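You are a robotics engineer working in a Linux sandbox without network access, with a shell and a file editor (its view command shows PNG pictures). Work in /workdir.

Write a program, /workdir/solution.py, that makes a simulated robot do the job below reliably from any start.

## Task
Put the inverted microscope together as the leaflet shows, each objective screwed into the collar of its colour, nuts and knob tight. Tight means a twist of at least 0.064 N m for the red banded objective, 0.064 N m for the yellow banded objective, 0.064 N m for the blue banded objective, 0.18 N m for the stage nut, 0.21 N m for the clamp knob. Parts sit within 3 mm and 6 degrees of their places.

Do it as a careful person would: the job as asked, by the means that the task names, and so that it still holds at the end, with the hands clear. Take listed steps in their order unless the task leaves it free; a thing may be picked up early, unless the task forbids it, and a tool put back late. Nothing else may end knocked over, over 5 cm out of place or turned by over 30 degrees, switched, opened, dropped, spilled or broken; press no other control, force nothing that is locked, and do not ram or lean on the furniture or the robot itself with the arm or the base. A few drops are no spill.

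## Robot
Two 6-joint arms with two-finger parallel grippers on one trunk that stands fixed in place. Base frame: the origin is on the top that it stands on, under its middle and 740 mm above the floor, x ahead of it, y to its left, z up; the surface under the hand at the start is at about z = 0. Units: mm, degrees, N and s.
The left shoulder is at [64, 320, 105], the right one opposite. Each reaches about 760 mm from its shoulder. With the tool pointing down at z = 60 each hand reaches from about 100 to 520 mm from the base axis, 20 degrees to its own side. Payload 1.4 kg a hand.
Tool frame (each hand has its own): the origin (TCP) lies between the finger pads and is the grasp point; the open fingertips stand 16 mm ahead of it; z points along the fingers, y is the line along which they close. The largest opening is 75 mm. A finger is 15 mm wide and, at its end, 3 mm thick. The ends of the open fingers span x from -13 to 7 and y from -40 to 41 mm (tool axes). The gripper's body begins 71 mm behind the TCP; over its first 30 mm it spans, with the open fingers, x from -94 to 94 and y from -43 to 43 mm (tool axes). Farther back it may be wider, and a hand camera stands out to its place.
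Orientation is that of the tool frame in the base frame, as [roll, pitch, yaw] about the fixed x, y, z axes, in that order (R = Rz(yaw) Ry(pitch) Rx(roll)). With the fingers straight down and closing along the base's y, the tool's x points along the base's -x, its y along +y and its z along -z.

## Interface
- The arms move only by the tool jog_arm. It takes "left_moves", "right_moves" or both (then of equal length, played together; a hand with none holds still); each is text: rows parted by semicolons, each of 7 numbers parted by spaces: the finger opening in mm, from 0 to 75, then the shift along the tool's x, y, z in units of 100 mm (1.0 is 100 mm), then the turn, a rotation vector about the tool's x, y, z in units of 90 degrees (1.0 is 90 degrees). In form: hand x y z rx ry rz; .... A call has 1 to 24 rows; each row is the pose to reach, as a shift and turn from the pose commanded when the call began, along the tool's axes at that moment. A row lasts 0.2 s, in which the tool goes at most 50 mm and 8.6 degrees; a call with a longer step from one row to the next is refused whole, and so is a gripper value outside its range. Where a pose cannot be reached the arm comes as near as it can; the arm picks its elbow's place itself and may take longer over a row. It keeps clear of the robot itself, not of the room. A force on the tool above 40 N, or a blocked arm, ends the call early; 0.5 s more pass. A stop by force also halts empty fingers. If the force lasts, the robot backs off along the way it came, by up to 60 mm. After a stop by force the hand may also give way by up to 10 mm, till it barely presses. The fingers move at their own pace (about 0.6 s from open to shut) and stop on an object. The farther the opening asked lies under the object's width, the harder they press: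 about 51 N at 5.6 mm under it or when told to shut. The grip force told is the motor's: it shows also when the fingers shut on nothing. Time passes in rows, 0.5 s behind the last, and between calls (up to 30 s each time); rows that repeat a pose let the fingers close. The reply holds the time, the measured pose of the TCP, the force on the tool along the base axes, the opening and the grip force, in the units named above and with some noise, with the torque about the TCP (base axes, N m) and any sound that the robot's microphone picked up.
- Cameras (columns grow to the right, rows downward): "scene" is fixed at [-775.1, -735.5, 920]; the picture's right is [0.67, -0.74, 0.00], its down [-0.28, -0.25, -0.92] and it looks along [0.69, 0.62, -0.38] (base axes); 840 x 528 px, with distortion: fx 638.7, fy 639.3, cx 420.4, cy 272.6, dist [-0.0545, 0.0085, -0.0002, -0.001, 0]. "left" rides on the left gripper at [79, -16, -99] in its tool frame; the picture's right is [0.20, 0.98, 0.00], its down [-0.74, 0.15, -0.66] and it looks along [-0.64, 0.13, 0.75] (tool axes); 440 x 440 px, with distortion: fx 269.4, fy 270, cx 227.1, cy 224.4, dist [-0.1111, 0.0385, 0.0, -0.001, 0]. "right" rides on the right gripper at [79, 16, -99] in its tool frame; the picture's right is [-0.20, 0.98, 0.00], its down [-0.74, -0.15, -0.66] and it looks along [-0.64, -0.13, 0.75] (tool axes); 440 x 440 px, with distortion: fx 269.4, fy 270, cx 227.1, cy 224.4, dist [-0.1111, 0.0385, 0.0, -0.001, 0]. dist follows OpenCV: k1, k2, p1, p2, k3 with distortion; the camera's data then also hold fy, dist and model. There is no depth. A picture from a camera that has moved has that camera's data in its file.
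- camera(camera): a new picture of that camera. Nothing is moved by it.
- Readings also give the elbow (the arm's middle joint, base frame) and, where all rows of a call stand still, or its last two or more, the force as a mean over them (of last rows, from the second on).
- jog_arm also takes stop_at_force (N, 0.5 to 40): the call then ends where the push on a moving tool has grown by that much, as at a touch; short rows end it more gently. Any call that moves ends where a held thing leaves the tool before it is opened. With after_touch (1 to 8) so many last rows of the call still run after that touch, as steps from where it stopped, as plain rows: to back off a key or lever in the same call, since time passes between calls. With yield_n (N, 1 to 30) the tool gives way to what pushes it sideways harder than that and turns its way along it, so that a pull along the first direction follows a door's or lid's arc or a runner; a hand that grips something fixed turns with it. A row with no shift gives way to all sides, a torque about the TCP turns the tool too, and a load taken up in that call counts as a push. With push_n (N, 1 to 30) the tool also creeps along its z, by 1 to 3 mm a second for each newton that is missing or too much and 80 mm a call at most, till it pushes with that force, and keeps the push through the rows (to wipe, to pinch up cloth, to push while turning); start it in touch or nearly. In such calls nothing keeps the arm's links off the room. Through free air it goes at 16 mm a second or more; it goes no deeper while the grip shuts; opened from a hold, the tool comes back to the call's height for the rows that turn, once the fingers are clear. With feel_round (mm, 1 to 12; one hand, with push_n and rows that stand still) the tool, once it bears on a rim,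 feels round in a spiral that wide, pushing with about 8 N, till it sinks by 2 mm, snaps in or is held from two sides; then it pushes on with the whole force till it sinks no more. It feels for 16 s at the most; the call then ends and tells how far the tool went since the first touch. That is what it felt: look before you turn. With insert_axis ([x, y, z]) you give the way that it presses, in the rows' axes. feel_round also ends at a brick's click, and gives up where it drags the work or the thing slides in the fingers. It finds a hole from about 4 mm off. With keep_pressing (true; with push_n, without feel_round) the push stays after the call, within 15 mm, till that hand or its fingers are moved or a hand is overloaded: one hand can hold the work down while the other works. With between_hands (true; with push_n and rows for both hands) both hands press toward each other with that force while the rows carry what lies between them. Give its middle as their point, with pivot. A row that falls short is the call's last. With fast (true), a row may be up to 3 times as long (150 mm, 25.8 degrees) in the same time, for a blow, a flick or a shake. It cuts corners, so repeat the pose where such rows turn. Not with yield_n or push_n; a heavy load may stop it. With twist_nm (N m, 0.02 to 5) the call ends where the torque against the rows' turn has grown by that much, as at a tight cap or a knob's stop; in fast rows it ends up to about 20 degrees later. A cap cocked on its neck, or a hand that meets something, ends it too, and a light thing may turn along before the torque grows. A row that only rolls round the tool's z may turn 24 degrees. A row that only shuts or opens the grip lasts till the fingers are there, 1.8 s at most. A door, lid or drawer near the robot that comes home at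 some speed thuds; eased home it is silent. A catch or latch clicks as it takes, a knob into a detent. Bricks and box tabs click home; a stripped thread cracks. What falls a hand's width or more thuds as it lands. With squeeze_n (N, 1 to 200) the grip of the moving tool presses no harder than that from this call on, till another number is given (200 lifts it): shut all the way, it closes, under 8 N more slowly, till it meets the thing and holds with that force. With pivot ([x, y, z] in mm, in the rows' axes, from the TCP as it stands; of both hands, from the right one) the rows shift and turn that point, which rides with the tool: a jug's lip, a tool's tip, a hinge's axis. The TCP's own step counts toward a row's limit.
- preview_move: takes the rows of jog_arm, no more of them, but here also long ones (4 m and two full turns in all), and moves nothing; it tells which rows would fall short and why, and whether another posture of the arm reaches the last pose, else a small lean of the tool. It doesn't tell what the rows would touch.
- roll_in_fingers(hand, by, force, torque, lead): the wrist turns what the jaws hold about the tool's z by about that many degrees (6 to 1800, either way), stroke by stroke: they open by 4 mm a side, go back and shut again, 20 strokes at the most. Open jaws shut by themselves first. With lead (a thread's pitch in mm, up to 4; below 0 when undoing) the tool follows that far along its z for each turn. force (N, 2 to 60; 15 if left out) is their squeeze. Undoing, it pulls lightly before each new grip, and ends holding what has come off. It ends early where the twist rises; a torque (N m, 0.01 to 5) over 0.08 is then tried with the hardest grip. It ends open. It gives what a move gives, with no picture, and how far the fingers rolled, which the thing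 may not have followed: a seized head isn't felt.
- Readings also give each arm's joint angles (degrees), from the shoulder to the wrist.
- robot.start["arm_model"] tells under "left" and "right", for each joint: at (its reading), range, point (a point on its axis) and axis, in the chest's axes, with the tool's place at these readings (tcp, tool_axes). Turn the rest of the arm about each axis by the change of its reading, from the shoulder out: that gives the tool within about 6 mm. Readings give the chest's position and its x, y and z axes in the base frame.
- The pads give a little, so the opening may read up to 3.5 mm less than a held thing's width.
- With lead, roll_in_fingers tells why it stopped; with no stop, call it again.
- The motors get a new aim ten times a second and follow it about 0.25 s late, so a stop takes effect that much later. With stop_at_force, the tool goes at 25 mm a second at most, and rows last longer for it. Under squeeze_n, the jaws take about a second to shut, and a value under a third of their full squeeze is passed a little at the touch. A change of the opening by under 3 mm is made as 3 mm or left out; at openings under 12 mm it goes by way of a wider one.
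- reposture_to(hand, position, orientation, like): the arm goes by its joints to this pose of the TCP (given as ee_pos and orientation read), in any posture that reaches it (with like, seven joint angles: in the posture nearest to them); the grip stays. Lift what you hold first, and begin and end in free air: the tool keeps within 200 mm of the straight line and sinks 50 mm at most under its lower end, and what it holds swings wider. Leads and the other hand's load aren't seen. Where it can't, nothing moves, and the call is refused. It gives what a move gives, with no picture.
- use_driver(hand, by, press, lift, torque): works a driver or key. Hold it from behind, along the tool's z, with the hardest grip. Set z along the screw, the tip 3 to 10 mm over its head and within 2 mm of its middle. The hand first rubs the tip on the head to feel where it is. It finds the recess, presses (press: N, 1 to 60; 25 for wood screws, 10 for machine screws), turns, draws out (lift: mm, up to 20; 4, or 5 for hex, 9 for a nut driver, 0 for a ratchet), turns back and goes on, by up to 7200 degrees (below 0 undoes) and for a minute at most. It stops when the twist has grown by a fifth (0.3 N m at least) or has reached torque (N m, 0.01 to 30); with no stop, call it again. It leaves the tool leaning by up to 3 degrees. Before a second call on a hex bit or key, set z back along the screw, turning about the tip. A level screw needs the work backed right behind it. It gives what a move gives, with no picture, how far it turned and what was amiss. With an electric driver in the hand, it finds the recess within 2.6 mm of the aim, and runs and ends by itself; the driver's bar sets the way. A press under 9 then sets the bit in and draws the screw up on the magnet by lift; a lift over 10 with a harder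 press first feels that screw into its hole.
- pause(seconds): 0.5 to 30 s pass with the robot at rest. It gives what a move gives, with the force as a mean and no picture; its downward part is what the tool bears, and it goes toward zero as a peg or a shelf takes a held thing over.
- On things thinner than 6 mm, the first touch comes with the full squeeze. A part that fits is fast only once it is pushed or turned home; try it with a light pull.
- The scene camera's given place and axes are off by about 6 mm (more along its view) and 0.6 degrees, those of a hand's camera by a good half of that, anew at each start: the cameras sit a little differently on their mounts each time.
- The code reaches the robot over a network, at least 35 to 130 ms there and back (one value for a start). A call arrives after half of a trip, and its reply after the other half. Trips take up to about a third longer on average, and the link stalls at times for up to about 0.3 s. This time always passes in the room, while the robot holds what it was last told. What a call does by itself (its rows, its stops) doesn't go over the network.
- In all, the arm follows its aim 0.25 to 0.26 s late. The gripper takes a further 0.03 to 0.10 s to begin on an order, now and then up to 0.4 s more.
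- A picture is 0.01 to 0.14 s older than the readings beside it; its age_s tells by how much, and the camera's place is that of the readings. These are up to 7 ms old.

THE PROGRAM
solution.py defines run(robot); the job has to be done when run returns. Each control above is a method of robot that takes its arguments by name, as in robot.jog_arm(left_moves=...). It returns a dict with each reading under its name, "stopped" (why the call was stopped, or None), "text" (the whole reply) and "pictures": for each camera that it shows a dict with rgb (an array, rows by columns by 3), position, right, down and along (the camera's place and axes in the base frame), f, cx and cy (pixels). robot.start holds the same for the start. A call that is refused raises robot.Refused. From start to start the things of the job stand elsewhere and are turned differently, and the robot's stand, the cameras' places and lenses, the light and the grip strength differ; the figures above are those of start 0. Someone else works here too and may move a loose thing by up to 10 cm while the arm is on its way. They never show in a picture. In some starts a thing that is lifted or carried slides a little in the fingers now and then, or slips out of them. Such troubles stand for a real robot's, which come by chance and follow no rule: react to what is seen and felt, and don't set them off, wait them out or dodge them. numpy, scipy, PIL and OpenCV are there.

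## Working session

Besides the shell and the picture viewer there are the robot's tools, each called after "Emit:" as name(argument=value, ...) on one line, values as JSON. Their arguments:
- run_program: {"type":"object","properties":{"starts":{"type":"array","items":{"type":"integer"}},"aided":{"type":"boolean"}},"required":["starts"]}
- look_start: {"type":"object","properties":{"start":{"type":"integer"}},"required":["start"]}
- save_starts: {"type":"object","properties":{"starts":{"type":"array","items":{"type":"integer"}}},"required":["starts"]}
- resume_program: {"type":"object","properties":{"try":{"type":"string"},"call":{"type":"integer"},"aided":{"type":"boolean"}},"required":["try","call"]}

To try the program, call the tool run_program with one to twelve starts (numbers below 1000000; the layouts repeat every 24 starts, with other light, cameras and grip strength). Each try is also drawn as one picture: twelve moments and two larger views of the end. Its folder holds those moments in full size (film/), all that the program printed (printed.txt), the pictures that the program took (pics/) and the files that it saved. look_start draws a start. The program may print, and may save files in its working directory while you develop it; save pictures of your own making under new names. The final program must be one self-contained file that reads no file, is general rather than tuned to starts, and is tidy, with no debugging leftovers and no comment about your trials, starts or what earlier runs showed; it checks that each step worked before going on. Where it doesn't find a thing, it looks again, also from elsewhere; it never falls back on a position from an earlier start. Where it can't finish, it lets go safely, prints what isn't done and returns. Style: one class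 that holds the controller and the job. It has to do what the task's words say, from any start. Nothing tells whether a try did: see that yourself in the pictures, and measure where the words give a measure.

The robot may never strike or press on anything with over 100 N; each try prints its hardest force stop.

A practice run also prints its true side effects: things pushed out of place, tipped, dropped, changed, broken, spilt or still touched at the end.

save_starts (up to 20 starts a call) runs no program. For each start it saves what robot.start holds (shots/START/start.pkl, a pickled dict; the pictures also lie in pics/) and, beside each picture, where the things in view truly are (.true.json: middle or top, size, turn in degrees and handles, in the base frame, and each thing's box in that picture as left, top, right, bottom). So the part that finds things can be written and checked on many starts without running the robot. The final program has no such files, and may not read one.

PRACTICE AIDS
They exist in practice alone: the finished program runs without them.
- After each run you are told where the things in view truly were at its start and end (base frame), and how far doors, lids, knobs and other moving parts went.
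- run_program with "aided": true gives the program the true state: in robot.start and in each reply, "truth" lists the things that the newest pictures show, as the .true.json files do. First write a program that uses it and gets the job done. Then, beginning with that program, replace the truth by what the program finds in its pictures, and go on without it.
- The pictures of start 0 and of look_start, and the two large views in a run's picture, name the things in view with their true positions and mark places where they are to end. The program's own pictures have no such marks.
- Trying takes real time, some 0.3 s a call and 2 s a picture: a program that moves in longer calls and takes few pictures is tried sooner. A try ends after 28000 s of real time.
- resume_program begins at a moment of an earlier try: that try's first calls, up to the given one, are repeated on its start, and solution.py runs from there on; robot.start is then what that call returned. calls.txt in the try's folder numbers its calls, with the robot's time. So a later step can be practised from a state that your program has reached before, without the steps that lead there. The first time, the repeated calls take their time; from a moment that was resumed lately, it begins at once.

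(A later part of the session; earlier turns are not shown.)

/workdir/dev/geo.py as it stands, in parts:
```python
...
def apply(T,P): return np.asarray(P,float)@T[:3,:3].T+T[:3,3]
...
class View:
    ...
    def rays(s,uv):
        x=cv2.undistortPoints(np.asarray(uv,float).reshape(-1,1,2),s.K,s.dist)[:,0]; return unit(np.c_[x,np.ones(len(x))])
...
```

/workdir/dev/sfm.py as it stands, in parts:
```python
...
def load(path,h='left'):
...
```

```bash
mkdir -p /workdir/src; cd /workdir; cat > src/a_head.py <<'E'
"""Puts the inverted microscope together as its leaflet shows.

The hand cameras are matched against models of the stand, the parts and the
fingers. One Kalman filter turns those matches into the poses of all things and
into the errors of both arms, so every picture also improves the calibration.
Lengths are in mm and angles in degrees; poses are 4 x 4 matrices.
"""
from types import SimpleNamespace as Record

import cv2
import numpy as np
from scipy.spatial import cKDTree
from scipy.spatial.transform import Rotation

X, Y, Z = np.eye(3)


# ---------------------------------------------------------------- poses

def pose(place=(0, 0, 0), turn=(0, 0, 0)):
    """Pose from a position and a rotation vector; both may be stacks."""
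    place, turn = np.broadcast_arrays(np.asarray(place, float), np.asarray(turn, float))
    out = np.zeros(place.shape[:-1] + (4, 4))
    out[..., :3, :3] = Rotation.from_rotvec(np.radians(turn).reshape(-1, 3)).as_matrix().reshape(place.shape + (3,))
    out[..., :3, 3] = place
    out[..., 3, 3] = 1
    return out


def spin(axis, angle):
    return pose(turn=np.multiply.outer(angle, axis))


def shift(axis, length):
    return pose(np.multiply.outer(length, axis))


def twist(six):
    return pose(six[..., :3], six[..., 3:])


def untwist(frame):
    turn = Rotation.from_matrix(frame[..., :3, :3].reshape(-1, 3, 3)).as_rotvec(degrees=True)
    return np.concatenate([frame[..., :3, 3], turn.reshape(frame.shape[:-2] + (3,))], -1)


def inverse(frame):
    return np.linalg.inv(frame)


def carry(frame, points):
    """Points given in a frame, expressed in the frame's parent."""
    return np.asarray(points, float) @ np.swapaxes(frame[..., :3, :3], -1, -2) + frame[..., None, :3, 3]


def norm(vectors):
    return np.linalg.norm(vectors, axis=-1)


def unit(vectors):
    return vectors / np.maximum(norm(vectors), 1e-9)[..., None]


def screws(frame):
    """World motions (velocity at the origin, turn) for 1 mm or 1 degree along each axis of a frame."""
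    axes = frame[:3, :3]
    return np.block([[axes, np.cross(frame[:3, 3], np.radians(axes).T).T], [0 * axes, np.radians(axes)]])


def grid(*ranges):
    return np.stack(np.meshgrid(*ranges, indexing='ij'), -1).reshape(-1, len(ranges))


# ---------------------------------------------------------------- models

# Colour of each material against the table's: log red/green, log blue/green and
# log brightness, then the spread of the hue and of the brightness.
COLOURS = np.array([
    [0., 0., 0., .08, .35],
    [.06, -.02, 0., .08, .5],
    [.13, -.12, .05, .07, .3],
    [.12, -.06, -1.1, .12, .35],
    [1., -.2, -.4, .35, .4],
    [.25, -1.2, -.2, .35, .4],
    [-.5, .45, -.3, .25, .4],
    [.3, -1., -.5, .35, .5],
    [-.7, -.7, -.5, .3, .5],
    [-.8, -.05, -.3, .25, .35],
    [.45, .1, 0., .2, .45]])
TABLE, STEEL, CREAM, BLACK, RED, YELLOW, BLUE, BRASS, GREEN, TEAL, PINK = range(len(COLOURS))
SOFT = 'no sharp edge'


def lathe(*profile, frame=np.eye(4), solid=True):
    """A turned body. The profile runs up its outside and down its inside: (radius, height, material onward)."""
    origin, (across, along, axis) = frame[:3, 3], frame[:3, :3].T
    cones = [[*origin, *axis, *a[:2], *b[:2], a[2]] for a, b in zip(profile, profile[1:])]
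    arcs = [[*origin + axis * z, *across * r, *along * r] for r, z, *rest in profile if r and SOFT not in rest]
    radii, heights = np.array([point[:2] for point in profile]).T
    middle = frame @ shift(Z, (heights.max() + heights.min()) / 2)
    return dict(cones=cones, arcs=arcs, solids=[[*inverse(middle)[:3].flat, radii.max(), 0, np.ptp(heights) / 2]] * solid)


def corners(x0, x1, y, z):
    return np.array([(x0, -y, z), (x1, -y, z), (x1, y, z), (x0, y, z)], float)


def band(first, second, material, edges=''):
    """Four faces between two rings of corners, with edges on the first ring (a), the second (b) or between (c)."""
    a, b = np.roll(first, -1, 0), np.roll(second, -1, 0)
    ends = dict(a=np.c_[first, a], b=np.c_[second, b], c=np.c_[first, second])
    return dict(quads=np.c_[first, a, b, second, [material] * 4], lines=[line for key in edges for line in ends[key]])


def block(x0, x1, y, z0, z1, material, edges='abc', hole=None, solid=True):
    """A box, with an upright rectangular hole (half length, half width) if one is given."""
    top, x = corners(x0, x1, y, z1), (x0 + x1) / 2
    dx, dy = hole or (0, 0)
    mouth = corners(x - dx, x + dx, dy, z1)
    pieces = [band(corners(x0, x1, y, z0), top, material, edges), band(top, mouth, material, 'b' * bool(hole))]
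    if hole:
        pieces.append(band(mouth, corners(x - dx, x + dx, dy, z0), material))
    box = [*pose((-x, 0, -(z0 + z1) / 2))[:3].flat, (x1 - x0) / 2, y, (z1 - z0) / 2]
    return merged(*pieces, dict(solids=[box] * solid))


def merged(*pieces):
    widths = dict(cones=11, quads=13, arcs=9, lines=6, solids=15)
    return {key: np.array([row for piece in pieces for row in piece.get(key, ())], float).reshape(-1, width)
            for key, width in widths.items()}


def model(*pieces):
    """Faces (cones, quads), edges (arcs, lines), solids to keep clear of, and a ball round it all."""
    body = Record(**merged(*pieces))
    ends = np.r_[body.cones[:, [0, 1, 2, 3, 4, 5, 6, 7]], body.cones[:, [0, 1, 2, 3, 4, 5, 8, 9]]]
    points = np.r_[ends[:, :3] + ends[:, 3:6] * ends[:, 7:], body.quads[:, :12].reshape(-1, 3)]
    reach = np.r_[ends[:, 6], np.zeros(4 * len(body.quads))]
    body.centre = (points.min(0) + points.max(0)) / 2
    body.radius = (norm(points - body.centre) + reach).max()
    return body


def edge_points(body, eye, density):
    """Points, tangents and curve numbers of a model's edges and outlines, about `density` to a radian of view."""
    walls = body.cones[body.cones[:, 9] > body.cones[:, 7]]
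    origin, axis, (r0, z0, r1, z1) = walls[:, :3], walls[:, 3:6], walls[:, 6:10].T[..., None]
    height = ((eye - origin) * axis).sum(1, keepdims=True)
    toward = eye - origin - axis * height
    cos = np.clip((r0 + (r1 - r0) * (height - z0) / (z1 - z0)) / (norm(toward)[:, None] + 1e-6), -1, 1)
    lines = [body.lines]
    for side in (1, -1):
        out = unit(toward) * cos + side * np.cross(axis, unit(toward)) * np.sqrt(1 - cos ** 2)
        lines.append(np.c_[origin + axis * z0 + out * r0, origin + axis * z1 + out * r1][abs(cos[:, 0]) < .99])
    lines = np.vstack(lines)
    curves = np.r_[body.arcs, np.c_[lines[:, :3], lines[:, 3:] - lines[:, :3], 0 * lines[:, :3]]]
    is_arc = np.arange(len(curves)) < len(body.arcs)
    length = norm(curves[:, 3:6]) * np.where(is_arc, 2 * np.pi, 1)
    counts = np.clip(np.round(length * density / norm(curves[:, :3] - eye)), 0, 70).astype(int)
    curve = np.repeat(np.arange(len(curves)), counts)
    t = ((np.arange(len(curve)) - (np.cumsum(counts) - counts)[curve] + .5) / counts[curve])[:, None]
    start, u, v = np.split(curves[curve], 3, axis=1)
    cos, sin, is_arc = np.cos(2 * np.pi * t), np.sin(2 * np.pi * t), is_arc[curve, None]
    return start + np.where(is_arc, u * cos + v * sin, u * t), unit(np.where(is_arc, v * cos - u * sin, u)), curve


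def hits(body, eye, rays):
    """Distance to the first face of a model along each ray, and that face's material."""
    with np.errstate(all='ignore'):
        axis, offset, (r0, z0, r1, z1) = body.cones[:, 3:6], eye - body.cones[:, :3], body.cones[:, 6:10].T
        height, climb = (offset * axis).sum(1), rays @ axis.T
        ee, ed, dd = (offset ** 2).sum(1) - height ** 2, rays @ offset.T - climb * height, 1 - climb ** 2
        slope = (r1 - r0) / (z1 - z0)
        radius = r0 + slope * (height - z0)
        a, b = dd - (slope * climb) ** 2, ed - radius * slope * climb
        root = np.sqrt(b * b - a * (ee - radius ** 2) - .05 * abs(a))
        flat = (z0 - height) / climb
        r = np.sqrt(ee + 2 * flat * ed + flat ** 2 * dd)
        cones = np.where((z0 == z1) & ((r - r0) * (r - r1) <= 0) & (flat > 0), flat, np.inf)
        for t in ((-b - root) / a, (root - b) / a):
            z = height + t * climb
            cones = np.where(((z - z0) * (z - z1) <= 0) & (t > 0) & (t < cones), t, cones)
        quad = body.quads[:, :12].reshape(-1, 4, 3) - eye
        normal = np.cross(quad[:, 2] - quad[:, 0], quad[:, 3] - quad[:, 1])
        t = (quad[:, 0] * normal).sum(1) / (rays @ normal.T)
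        side = [rays @ np.cross(quad[:, i - 1], quad[:, i]).T for i in range(4)]
        within = (np.minimum.reduce(side) >= -1e-6) | (np.maximum.reduce(side) <= 1e-6)
        depths = np.c_[cones, np.where(within & (t > 0), t, np.inf)]
    return depths.min(1), np.r_[body.cones[:, 10], body.quads[:, 12]].astype(int)[depths.argmin(1)]


TUBES = [pose((-138.9, y, 121.5), -25 * Y) for y in (32, -32)]
STUDS = [(-67.5, 62), (67.5, -62)]
COLLARS = {RED: spin(Z, 180) @ shift(X, 28), YELLOW: spin(Z, 60) @ shift(X, 28), BLUE: spin(Z, -60) @ shift(X, 28)}


def stand_model():
    """The stand, seen from the middle of its four posts; x points from the eyepiece tubes to the pillar's socket."""
    pieces = [block(-155.1, 140.7, 75, 0, 44, CREAM, ''), block(-149.1, 134.7, 69, 44, 50, CREAM, ''),
              lathe((19.85, 50, STEEL, SOFT), (19.85, 52.2, STEEL), (0, 52.2), frame=shift(X, 28)),
              block(22, 34, 4, 52, 62.3, STEEL), block(90.8, 134.4, 25.8, 50, 99.8, CREAM, hole=(13.15, 16.16)),
              block(-150, -97, 59.6, 50, 77, CREAM, ''), block(-106, -97, 59.6, 77, 106, CREAM, ''),
              band(corners(-150, -97, 59.6, 77), corners(-98, -97, 59.6, 107), CREAM)]
    for side, x, tube in zip((1, -1), (-149.1, 134.7), TUBES):
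        rounding = dict(solid=False)
        pieces += [
            lathe((6, -147, CREAM, SOFT), (6, 132, SOFT), frame=pose((0, 69 * side, 44), 90 * Y), **rounding),
            lathe((6, -67, CREAM, SOFT), (6, 67, SOFT), frame=pose((x, 0, 44), 90 * X), **rounding),
            lathe((14.86, -31.7, BLACK), (14.86, 0, BLACK), (11.7, 0, BLACK), (11.7, -25, BLACK, SOFT), (0, -25), frame=tube),
            lathe((18.9, 75, BLACK), (18.9, 87.2, BLACK), (0, 87.2), frame=pose((-67.6, 0, 28), -90 * side * X)),
            dict(lines=[(-140, 75.2 * side, z, 125, 75.2 * side, z) for z in (8, 10.9)])]
    pieces += [lathe((6.95, 50, STEEL), (6.95, 110, STEEL), (0, 110), frame=pose((x, y, 0)))
               for x in (67.5, -67.5) for y in (62, -62)]
    pieces += [lathe((3, 110, STEEL, SOFT), (3, 131.3, STEEL, SOFT), (0, 132), frame=pose((x, y, 0))) for x, y in STUDS]
    return model(*pieces)


def finger_model(side):
    """One finger in the tool's axes, with its pad at y = 0."""
    def ring(z, far, thick):
        return np.array([(6.6, 0, z), (6.6, side * thick, z), (far, side * thick, z), (far, side * (8 - z) / 18, z)])

    rings = [ring(15.5, -3.5, 2.3), ring(-12.5, -28.7, 7.1), ring(-56, -68.3, 25.3), ring(-64, -75, 25.3)]
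    lines = np.array([(6.6, 2.92, 12, 6.6, 6.68, -9), (6.9, 8.37, -16, 6.6, 23.71, -52),
                      (-10.05, -.29, 8, -58.22, 2.77, -45)])
    return model(*[band(a, b, BLACK) for a, b in zip(rings, rings[1:])], dict(lines=lines * ([1, side, 1] * 2)))


def objective_model(height, colour):
    return model(lathe((8.2, 0, BRASS), (8.2, 5, STEEL, SOFT), (11.3, 5, STEEL), (11.2, height - 14, colour),
                       (11.2, height - 8, STEEL), (11.2, height - 7.2, STEEL, SOFT), (4.9, height, STEEL),
                       (2.7, height, BLACK), (0, height)))


def nut_model(radius, height, material):
    return model(lathe((radius, 0, material), (radius, height, material), (3, height, BLACK), (0, height)))


STAND = stand_model()
FINGERS = [finger_model(1), finger_model(-1)]
PALM = model(block(-94, 8, 70, -110, -62, BLACK, ''), band(corners(-94, 8, 70, -62), corners(-94, 8, 0, -62), BLACK))
MODELS = {
    'stand': STAND,
    'nosepiece': model(
        lathe((42.75, 0, STEEL), (42.75, 6.1, STEEL), (0, 6.1)),
        lathe((10.6, 6.1, BLACK), (10.6, 25, BLACK), (0, 25)),
        *[lathe((14.2, 6.1, colour), (14.2, 12.75, colour), (9.24, 12.75, colour), (9.24, 6.1), frame=frame)
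          for colour, frame in COLLARS.items()]),
    'red objective': objective_model(33, RED),
    'yellow objective': objective_model(39, YELLOW),
    'blue objective': objective_model(45, BLUE),
    'stage plate': model(
        band(corners(-80, 80, 75, 0), corners(-80, 80, 75, 10), BLACK, 'abc'),
        band(corners(-80, 80, 75, 10), corners(-30, 30, 30, 10), BLACK),
        lathe((45, 10, BLACK, SOFT), (22, 10, BLACK), (22, 0), solid=False),
        *[lathe((3.6, 10, BLACK), (3.6, 0, SOFT), frame=pose((x, y, 0)), solid=False) for x, y in STUDS],
        dict(solids=block(-80, 80, 75, 0, 10, BLACK)['solids'])),
    'stage nut': nut_model(13, 14, BRASS),
    'dish ring': model(lathe((21.6, 0, STEEL), (21.6, 7, STEEL, SOFT), (29, 7, STEEL), (29, 17, STEEL), (18.8, 17, STEEL),
                             (18, 12, STEEL, SOFT), (13.85, 12, STEEL), (13.85, 0))),
    'culture dish': model(lathe((17.4, 1.2, PINK), (17.4, 6.1, PINK), (0, 6.1)),
                          dict(solids=lathe((17.5, 0, PINK), (17.5, 13))['solids'])),
    'lamp pillar': model(block(-13, 13, 16, 0, 146, CREAM), block(-8.15, 8.15, 11.05, 146, 165.3, STEEL),
                         lathe((3, 165.3, STEEL, SOFT), (3, 180.3, STEEL, SOFT), (0, 181))),
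    'lamp arm': model(lathe((26, 0, CREAM), (26, 16.3, CREAM), (15.7, 16.3, CREAM), (15.7, 0)),
                      block(23.4, 94.6, 11.3, 1, 15.7, CREAM, 'ab'),
                      block(94.6, 130.3, 19.7, 0, 22, CREAM, hole=(8.2, 11.2))),
    'clamp knob': nut_model(15.85, 15, BLACK),
    'condenser': model(lathe((11.7, 0, BLACK), (14.75, 3.8, BLACK, SOFT), (14.75, 7.4, STEEL), (14.75, 10.75, BLACK),
                             (14.75, 36.2, BLACK, SOFT), (19.85, 36.2, BLACK), (19.85, 48, BLACK), (16.3, 48, BLACK),
                             (16.3, 42.3, BLACK, SOFT), (10.75, 42.3, STEEL), (0, 42.3))),
    'light filter': model(lathe((15.8, 0, GREEN), (15.8, 14, GREEN), (12.9, 14, GREEN), (0, 14))),
    'lamp housing': model(lathe((24.75, 0, TEAL), (24.75, 43.8, TEAL), (18.9, 50, TEAL), (0, 50))),
    'eyepiece': model(lathe((11.3, 0, STEEL), (11.3, 22, BLACK, SOFT), (14.85, 22, BLACK), (14.85, 31, STEEL),
                            (14.85, 33, BLACK), (14.85, 43.8, BLACK), (11.85, 43.8, BLACK, SOFT), (11.85, 54, BLACK),
                            (7.8, 54, STEEL), (0, 54))),
    'eyecup': model(lathe((16.25, 0, BLACK), (16.25, 12, BLACK, SOFT), (19, 14.65, BLACK), (19, 20, BLACK),
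                          (14, 20, BLACK), (13.4, 12, BLACK, SOFT), (13.4, 0))),
}
E
python -c "
import time; t=time.time()
exec(open('src/a_head.py').read()); print(time.time()-t)
for k,m in MODELS.items(): print(k,m.centre,round(m.radius,1),len(m.cones),len(m.quads),len(m.solids))
"
```

```text
0.35048723220825195
stand [-7.2  0.  66. ] 178.5 30 56 17
nosepiece [-7.   0.  12.5] 57.1 13 0 5
red objective [ 0.   0.  16.5] 24.7 8 0 1
yellow objective [ 0.   0.  19.5] 27.7 8 0 1
blue objective [ 0.   0.  22.5] 30.7 8 0 1
stage plate [0. 0. 5.] 109.8 4 8 1
stage nut [0. 0. 7.] 20.0 3 0 1
dish ring [0.  0.  8.5] 37.5 7 0 1
culture dish [0.   0.   3.65] 19.8 2 0 2
lamp pillar [ 0.   0.  90.5] 92.8 2 16 3
lamp arm [65.15  0.   11.  ] 92.1 3 20 3
clamp knob [0.  0.  7.5] 23.4 3 0 1
condenser [ 0.  0. 24.] 43.8 10 0 1
light filter [0. 0. 7.] 22.8 3 0 1
lamp housing [ 0.  0. 25.] 49.8 3 0 1
eyepiece [ 0.  0. 27.] 38.8 9 0 1
eyecup [ 0.  0. 10.] 29.0 6 0 1
```

```bash
cd /workdir; python - <<'E'
import sys; sys.path.insert(0,'dev')
from data0 import *
C,H,L,x0,good=pickle.load(open('dev/parts1.pkl','rb'))
G={}; exec(open('src/a_head.py').read(),G)
nm=dict(red='red objective',yellow='yellow objective',blue='blue objective',eye='eyepiece',eye2='eyepiece',cup='eyecup',cup2='eyecup',cond='condenser',lamp='lamp housing',ring='dish ring',nut='stage nut',nut2='stage nut',knob='clamp knob',filt='light filter',dish='culture dish',pillar='lamp pillar',arm='lamp arm',plate='stage plate',nose='nosepiece',stand='stand')
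uv=np.stack(np.meshgrid(np.arange(6,436,2),np.arange(4,360,2)),-1); sh=uv.shape[:2]; uv=uv.reshape(-1,2)
S={}
for i in good[::2]:
    w=W[i]; rays=w.rays(uv); dep=np.full(len(uv),np.inf); mat=np.zeros(len(uv),int); own=np.zeros(len(uv),int)-1
    for j,(n,d,T) in enumerate(L):
        U=inv(C[i])@T; b=G['MODELS'][nm[n]]; c=apply(U,b.centre); k=np.where(rays@c>np.sqrt(max(c@c-b.radius**2,0)))[0] if c@c>b.radius**2 else np.arange(len(uv))
        if len(k)==0: continue
        t,m=G['hits'](b,inv(U)[:3,3],rays[k]@U[:3,:3]); o=t<dep[k]; dep[k[o]]=t[o]; mat[k[o]]=m[o]; own[k[o]]=j
    lab=(mat+20*(own+1)).reshape(sh).astype('float32'); core=(cv2.dilate(lab,np.ones((3,3)))==cv2.erode(lab,np.ones((3,3)))).ravel()&w.free[uv[:,1],uv[:,0]]
    lg=np.log(w.img[uv[:,1],uv[:,0]]+8); f=np.c_[lg[:,0]-lg[:,1],lg[:,2]-lg[:,1],np.log(w.img[uv[:,1],uv[:,0]].mean(1)+8)]
    d=rays@C[i][:3,:3].T; P=C[i][:3,3]-d*(C[i][2,3]/d[:,2])[:,None]; tb=core&(own<0)&(d[:,2]<0)&(P[:,0]<470)&(P[:,0]>100)&(P[:,1]>-300)&(P[:,1]<760)
    if tb.sum()<1000: continue
    ref=np.median(f[tb],0); print(i,ref,end='; ')
    S.setdefault(('table',0),[]).append(f[tb]-ref)
    for j,(n,_,_) in enumerate(L):
        for m in set(mat[core&(own==j)]): S.setdefault((n,m),[]).append(f[core&(own==j)&(mat==m)]-ref)
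print()
for k in sorted(S,key=lambda k:k[1]):
    a=np.vstack(S[k]); print(k[0],'TABLE STEEL CREAM BLACK RED YELLOW BLUE BRASS GREEN TEAL PINK'.split()[k[1]],len(a),*np.percentile(a,[5,50,95],axis=0).T)
E
```

```text
0 [-0.12  0.14  4.72]; 6 [-0.11  0.13  4.57]; 8 [-0.12  0.14  4.68]; 13 [-0.12  0.13  4.68]; 15 [-0.12  0.13  4.59]; 17 [-0.12  0.13  4.47]; 19 [-0.12  0.13  4.58]; 21 [-0.12  0.13  4.7 ]; 23 [-0.12  0.13  4.66]; 27 [-0.12  0.13  4.61]; 29 [-0.12  0.13  4.52]; 31 [-0.12  0.13  4.45]; 33 [-0.12  0.13  4.47]; 35 [-0.12  0.13  4.61]; 37 [-0.12  0.13  4.57]; 39 [-0.12  0.13  4.57]; 41 [-0.12  0.13  4.51]; 43 [-0.12  0.13  4.52]; 48 [-0.12  0.13  4.64]; 51 [-0.12  0.13  4.6 ]; 53 [-0.12  0.14  4.67]; 55 [-0.12  0.13  4.73]; 
table TABLE 205972 [-0.01  0.    0.01] [-0.01  0.    0.01] [-0.35  0.    0.22]
red STEEL 94 [-0.02  0.03  0.12] [-0.09 -0.01  0.02] [-0.46 -0.21  0.32]
yellow STEEL 65 [-0.02 -0.    0.08] [-0.07  0.01  0.02] [-0.35 -0.23  0.55]
blue STEEL 677 [-0.02  0.01  0.05] [-0.04 -0.    0.02] [-0.46 -0.17  0.55]
eye STEEL 134 [-0.03 -0.01  0.01] [0.01 0.02 0.04] [-0.7  -0.48 -0.26]
ring STEEL 2606 [-0.01  0.03  0.06] [-0.02 -0.    0.03] [-0.57 -0.12  0.22]
nose STEEL 482 [0.04 0.05 0.11] [-0.06 -0.02  0.02] [-0.31  0.08  0.38]
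eye2 STEEL 87 [-0.09 -0.01  0.  ] [0.01 0.02 0.21] [-0.66 -0.43 -0.32]
cond STEEL 58 [-0.05 -0.04  0.03] [-0.02  0.04  0.05] [0.05 0.15 0.51]
stand STEEL 12607 [0.01 0.04 0.05] [-0.06 -0.01  0.01] [-0.29 -0.06  0.42]
pillar STEEL 574 [0.02 0.03 0.05] [-0.03 -0.01  0.  ] [-0.41 -0.13  0.  ]
stand CREAM 134018 [0.04 0.06 0.07] [-0.1  -0.08 -0.07] [-0.47  0.19  0.47]
pillar CREAM 4283 [0.03 0.06 0.07] [-0.1  -0.08 -0.02] [-0.42 -0.16  0.11]
arm CREAM 2494 [0.04 0.06 0.07] [-0.09 -0.08 -0.06] [-0.67 -0.12  0.49]
eye BLACK 243 [-0.04  0.01  0.05] [-0.03  0.01  0.04] [-1.66 -1.35 -1.06]
cup BLACK 1066 [-0.04  0.01  0.05] [-0.01  0.02  0.06] [-1.87 -1.33 -0.85]
cup2 BLACK 564 [-0.04  0.    0.04] [-0.01  0.03  0.07] [-1.83 -1.42 -0.9 ]
cond BLACK 1260 [-0.05  0.    0.05] [-0.03  0.01  0.05] [-1.67 -1.42 -0.76]
knob BLACK 677 [-0.03  0.05  0.1 ] [-0.07 -0.02  0.04] [-1.5  -1.03 -0.79]
nose BLACK 154 [-0.01  0.06  0.12] [-0.1  -0.02  0.14] [-1.95 -0.91 -0.71]
stand BLACK 9217 [-0.01  0.04  0.08] [-0.08 -0.02  0.02] [-1.93 -1.12 -0.6 ]
blue BLACK 7 [-0.12 -0.09 -0.06] [0.16 0.21 0.22] [-1.08 -1.05 -0.92]
eye2 BLACK 407 [-0.05 -0.01  0.03] [-0.01  0.01  0.05] [-1.61 -1.32 -1.11]
plate BLACK 28774 [0.01 0.04 0.06] [-0.03 -0.01  0.01] [-1.17 -0.98 -0.47]
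nut BLACK 20 [0.23 0.29 0.33] [-0.67 -0.57 -0.51] [-1.85 -1.76 -1.71]
nut2 BLACK 1 [0.29 0.29 0.29] [-0.41 -0.41 -0.41] [-2.07 -2.07 -2.07]
nose RED 31 [0.58 0.91 1.33] [-0.12 -0.06 -0.01] [-1.32 -0.79 -0.41]
nose YELLOW 62 [0.22 0.24 0.26] [-1.43 -1.33 -0.97] [-0.55  0.04  0.08]
nose BLUE 42 [-0.67 -0.45 -0.17] [0.41 0.6  0.74] [-0.92 -0.57 -0.2 ]
nut2 BRASS 680 [0.17 0.27 0.29] [-1.05 -0.86 -0.45] [-1.   -0.53  0.04]
nut BRASS 1043 [0.18 0.28 0.3 ] [-1.04 -0.95 -0.48] [-0.97 -0.43 -0.15]
filt GREEN 750 [-0.91 -0.7  -0.08] [-0.66 -0.51 -0.11] [-1.47 -0.84  0.24]
lamp TEAL 3572 [-1.21 -0.91 -0.58] [0.   0.02 0.04] [-0.85 -0.59 -0.16]
dish PINK 368 [0.27 0.39 0.76] [0.01 0.03 0.17] [-0.76 -0.05  0.2 ]
```

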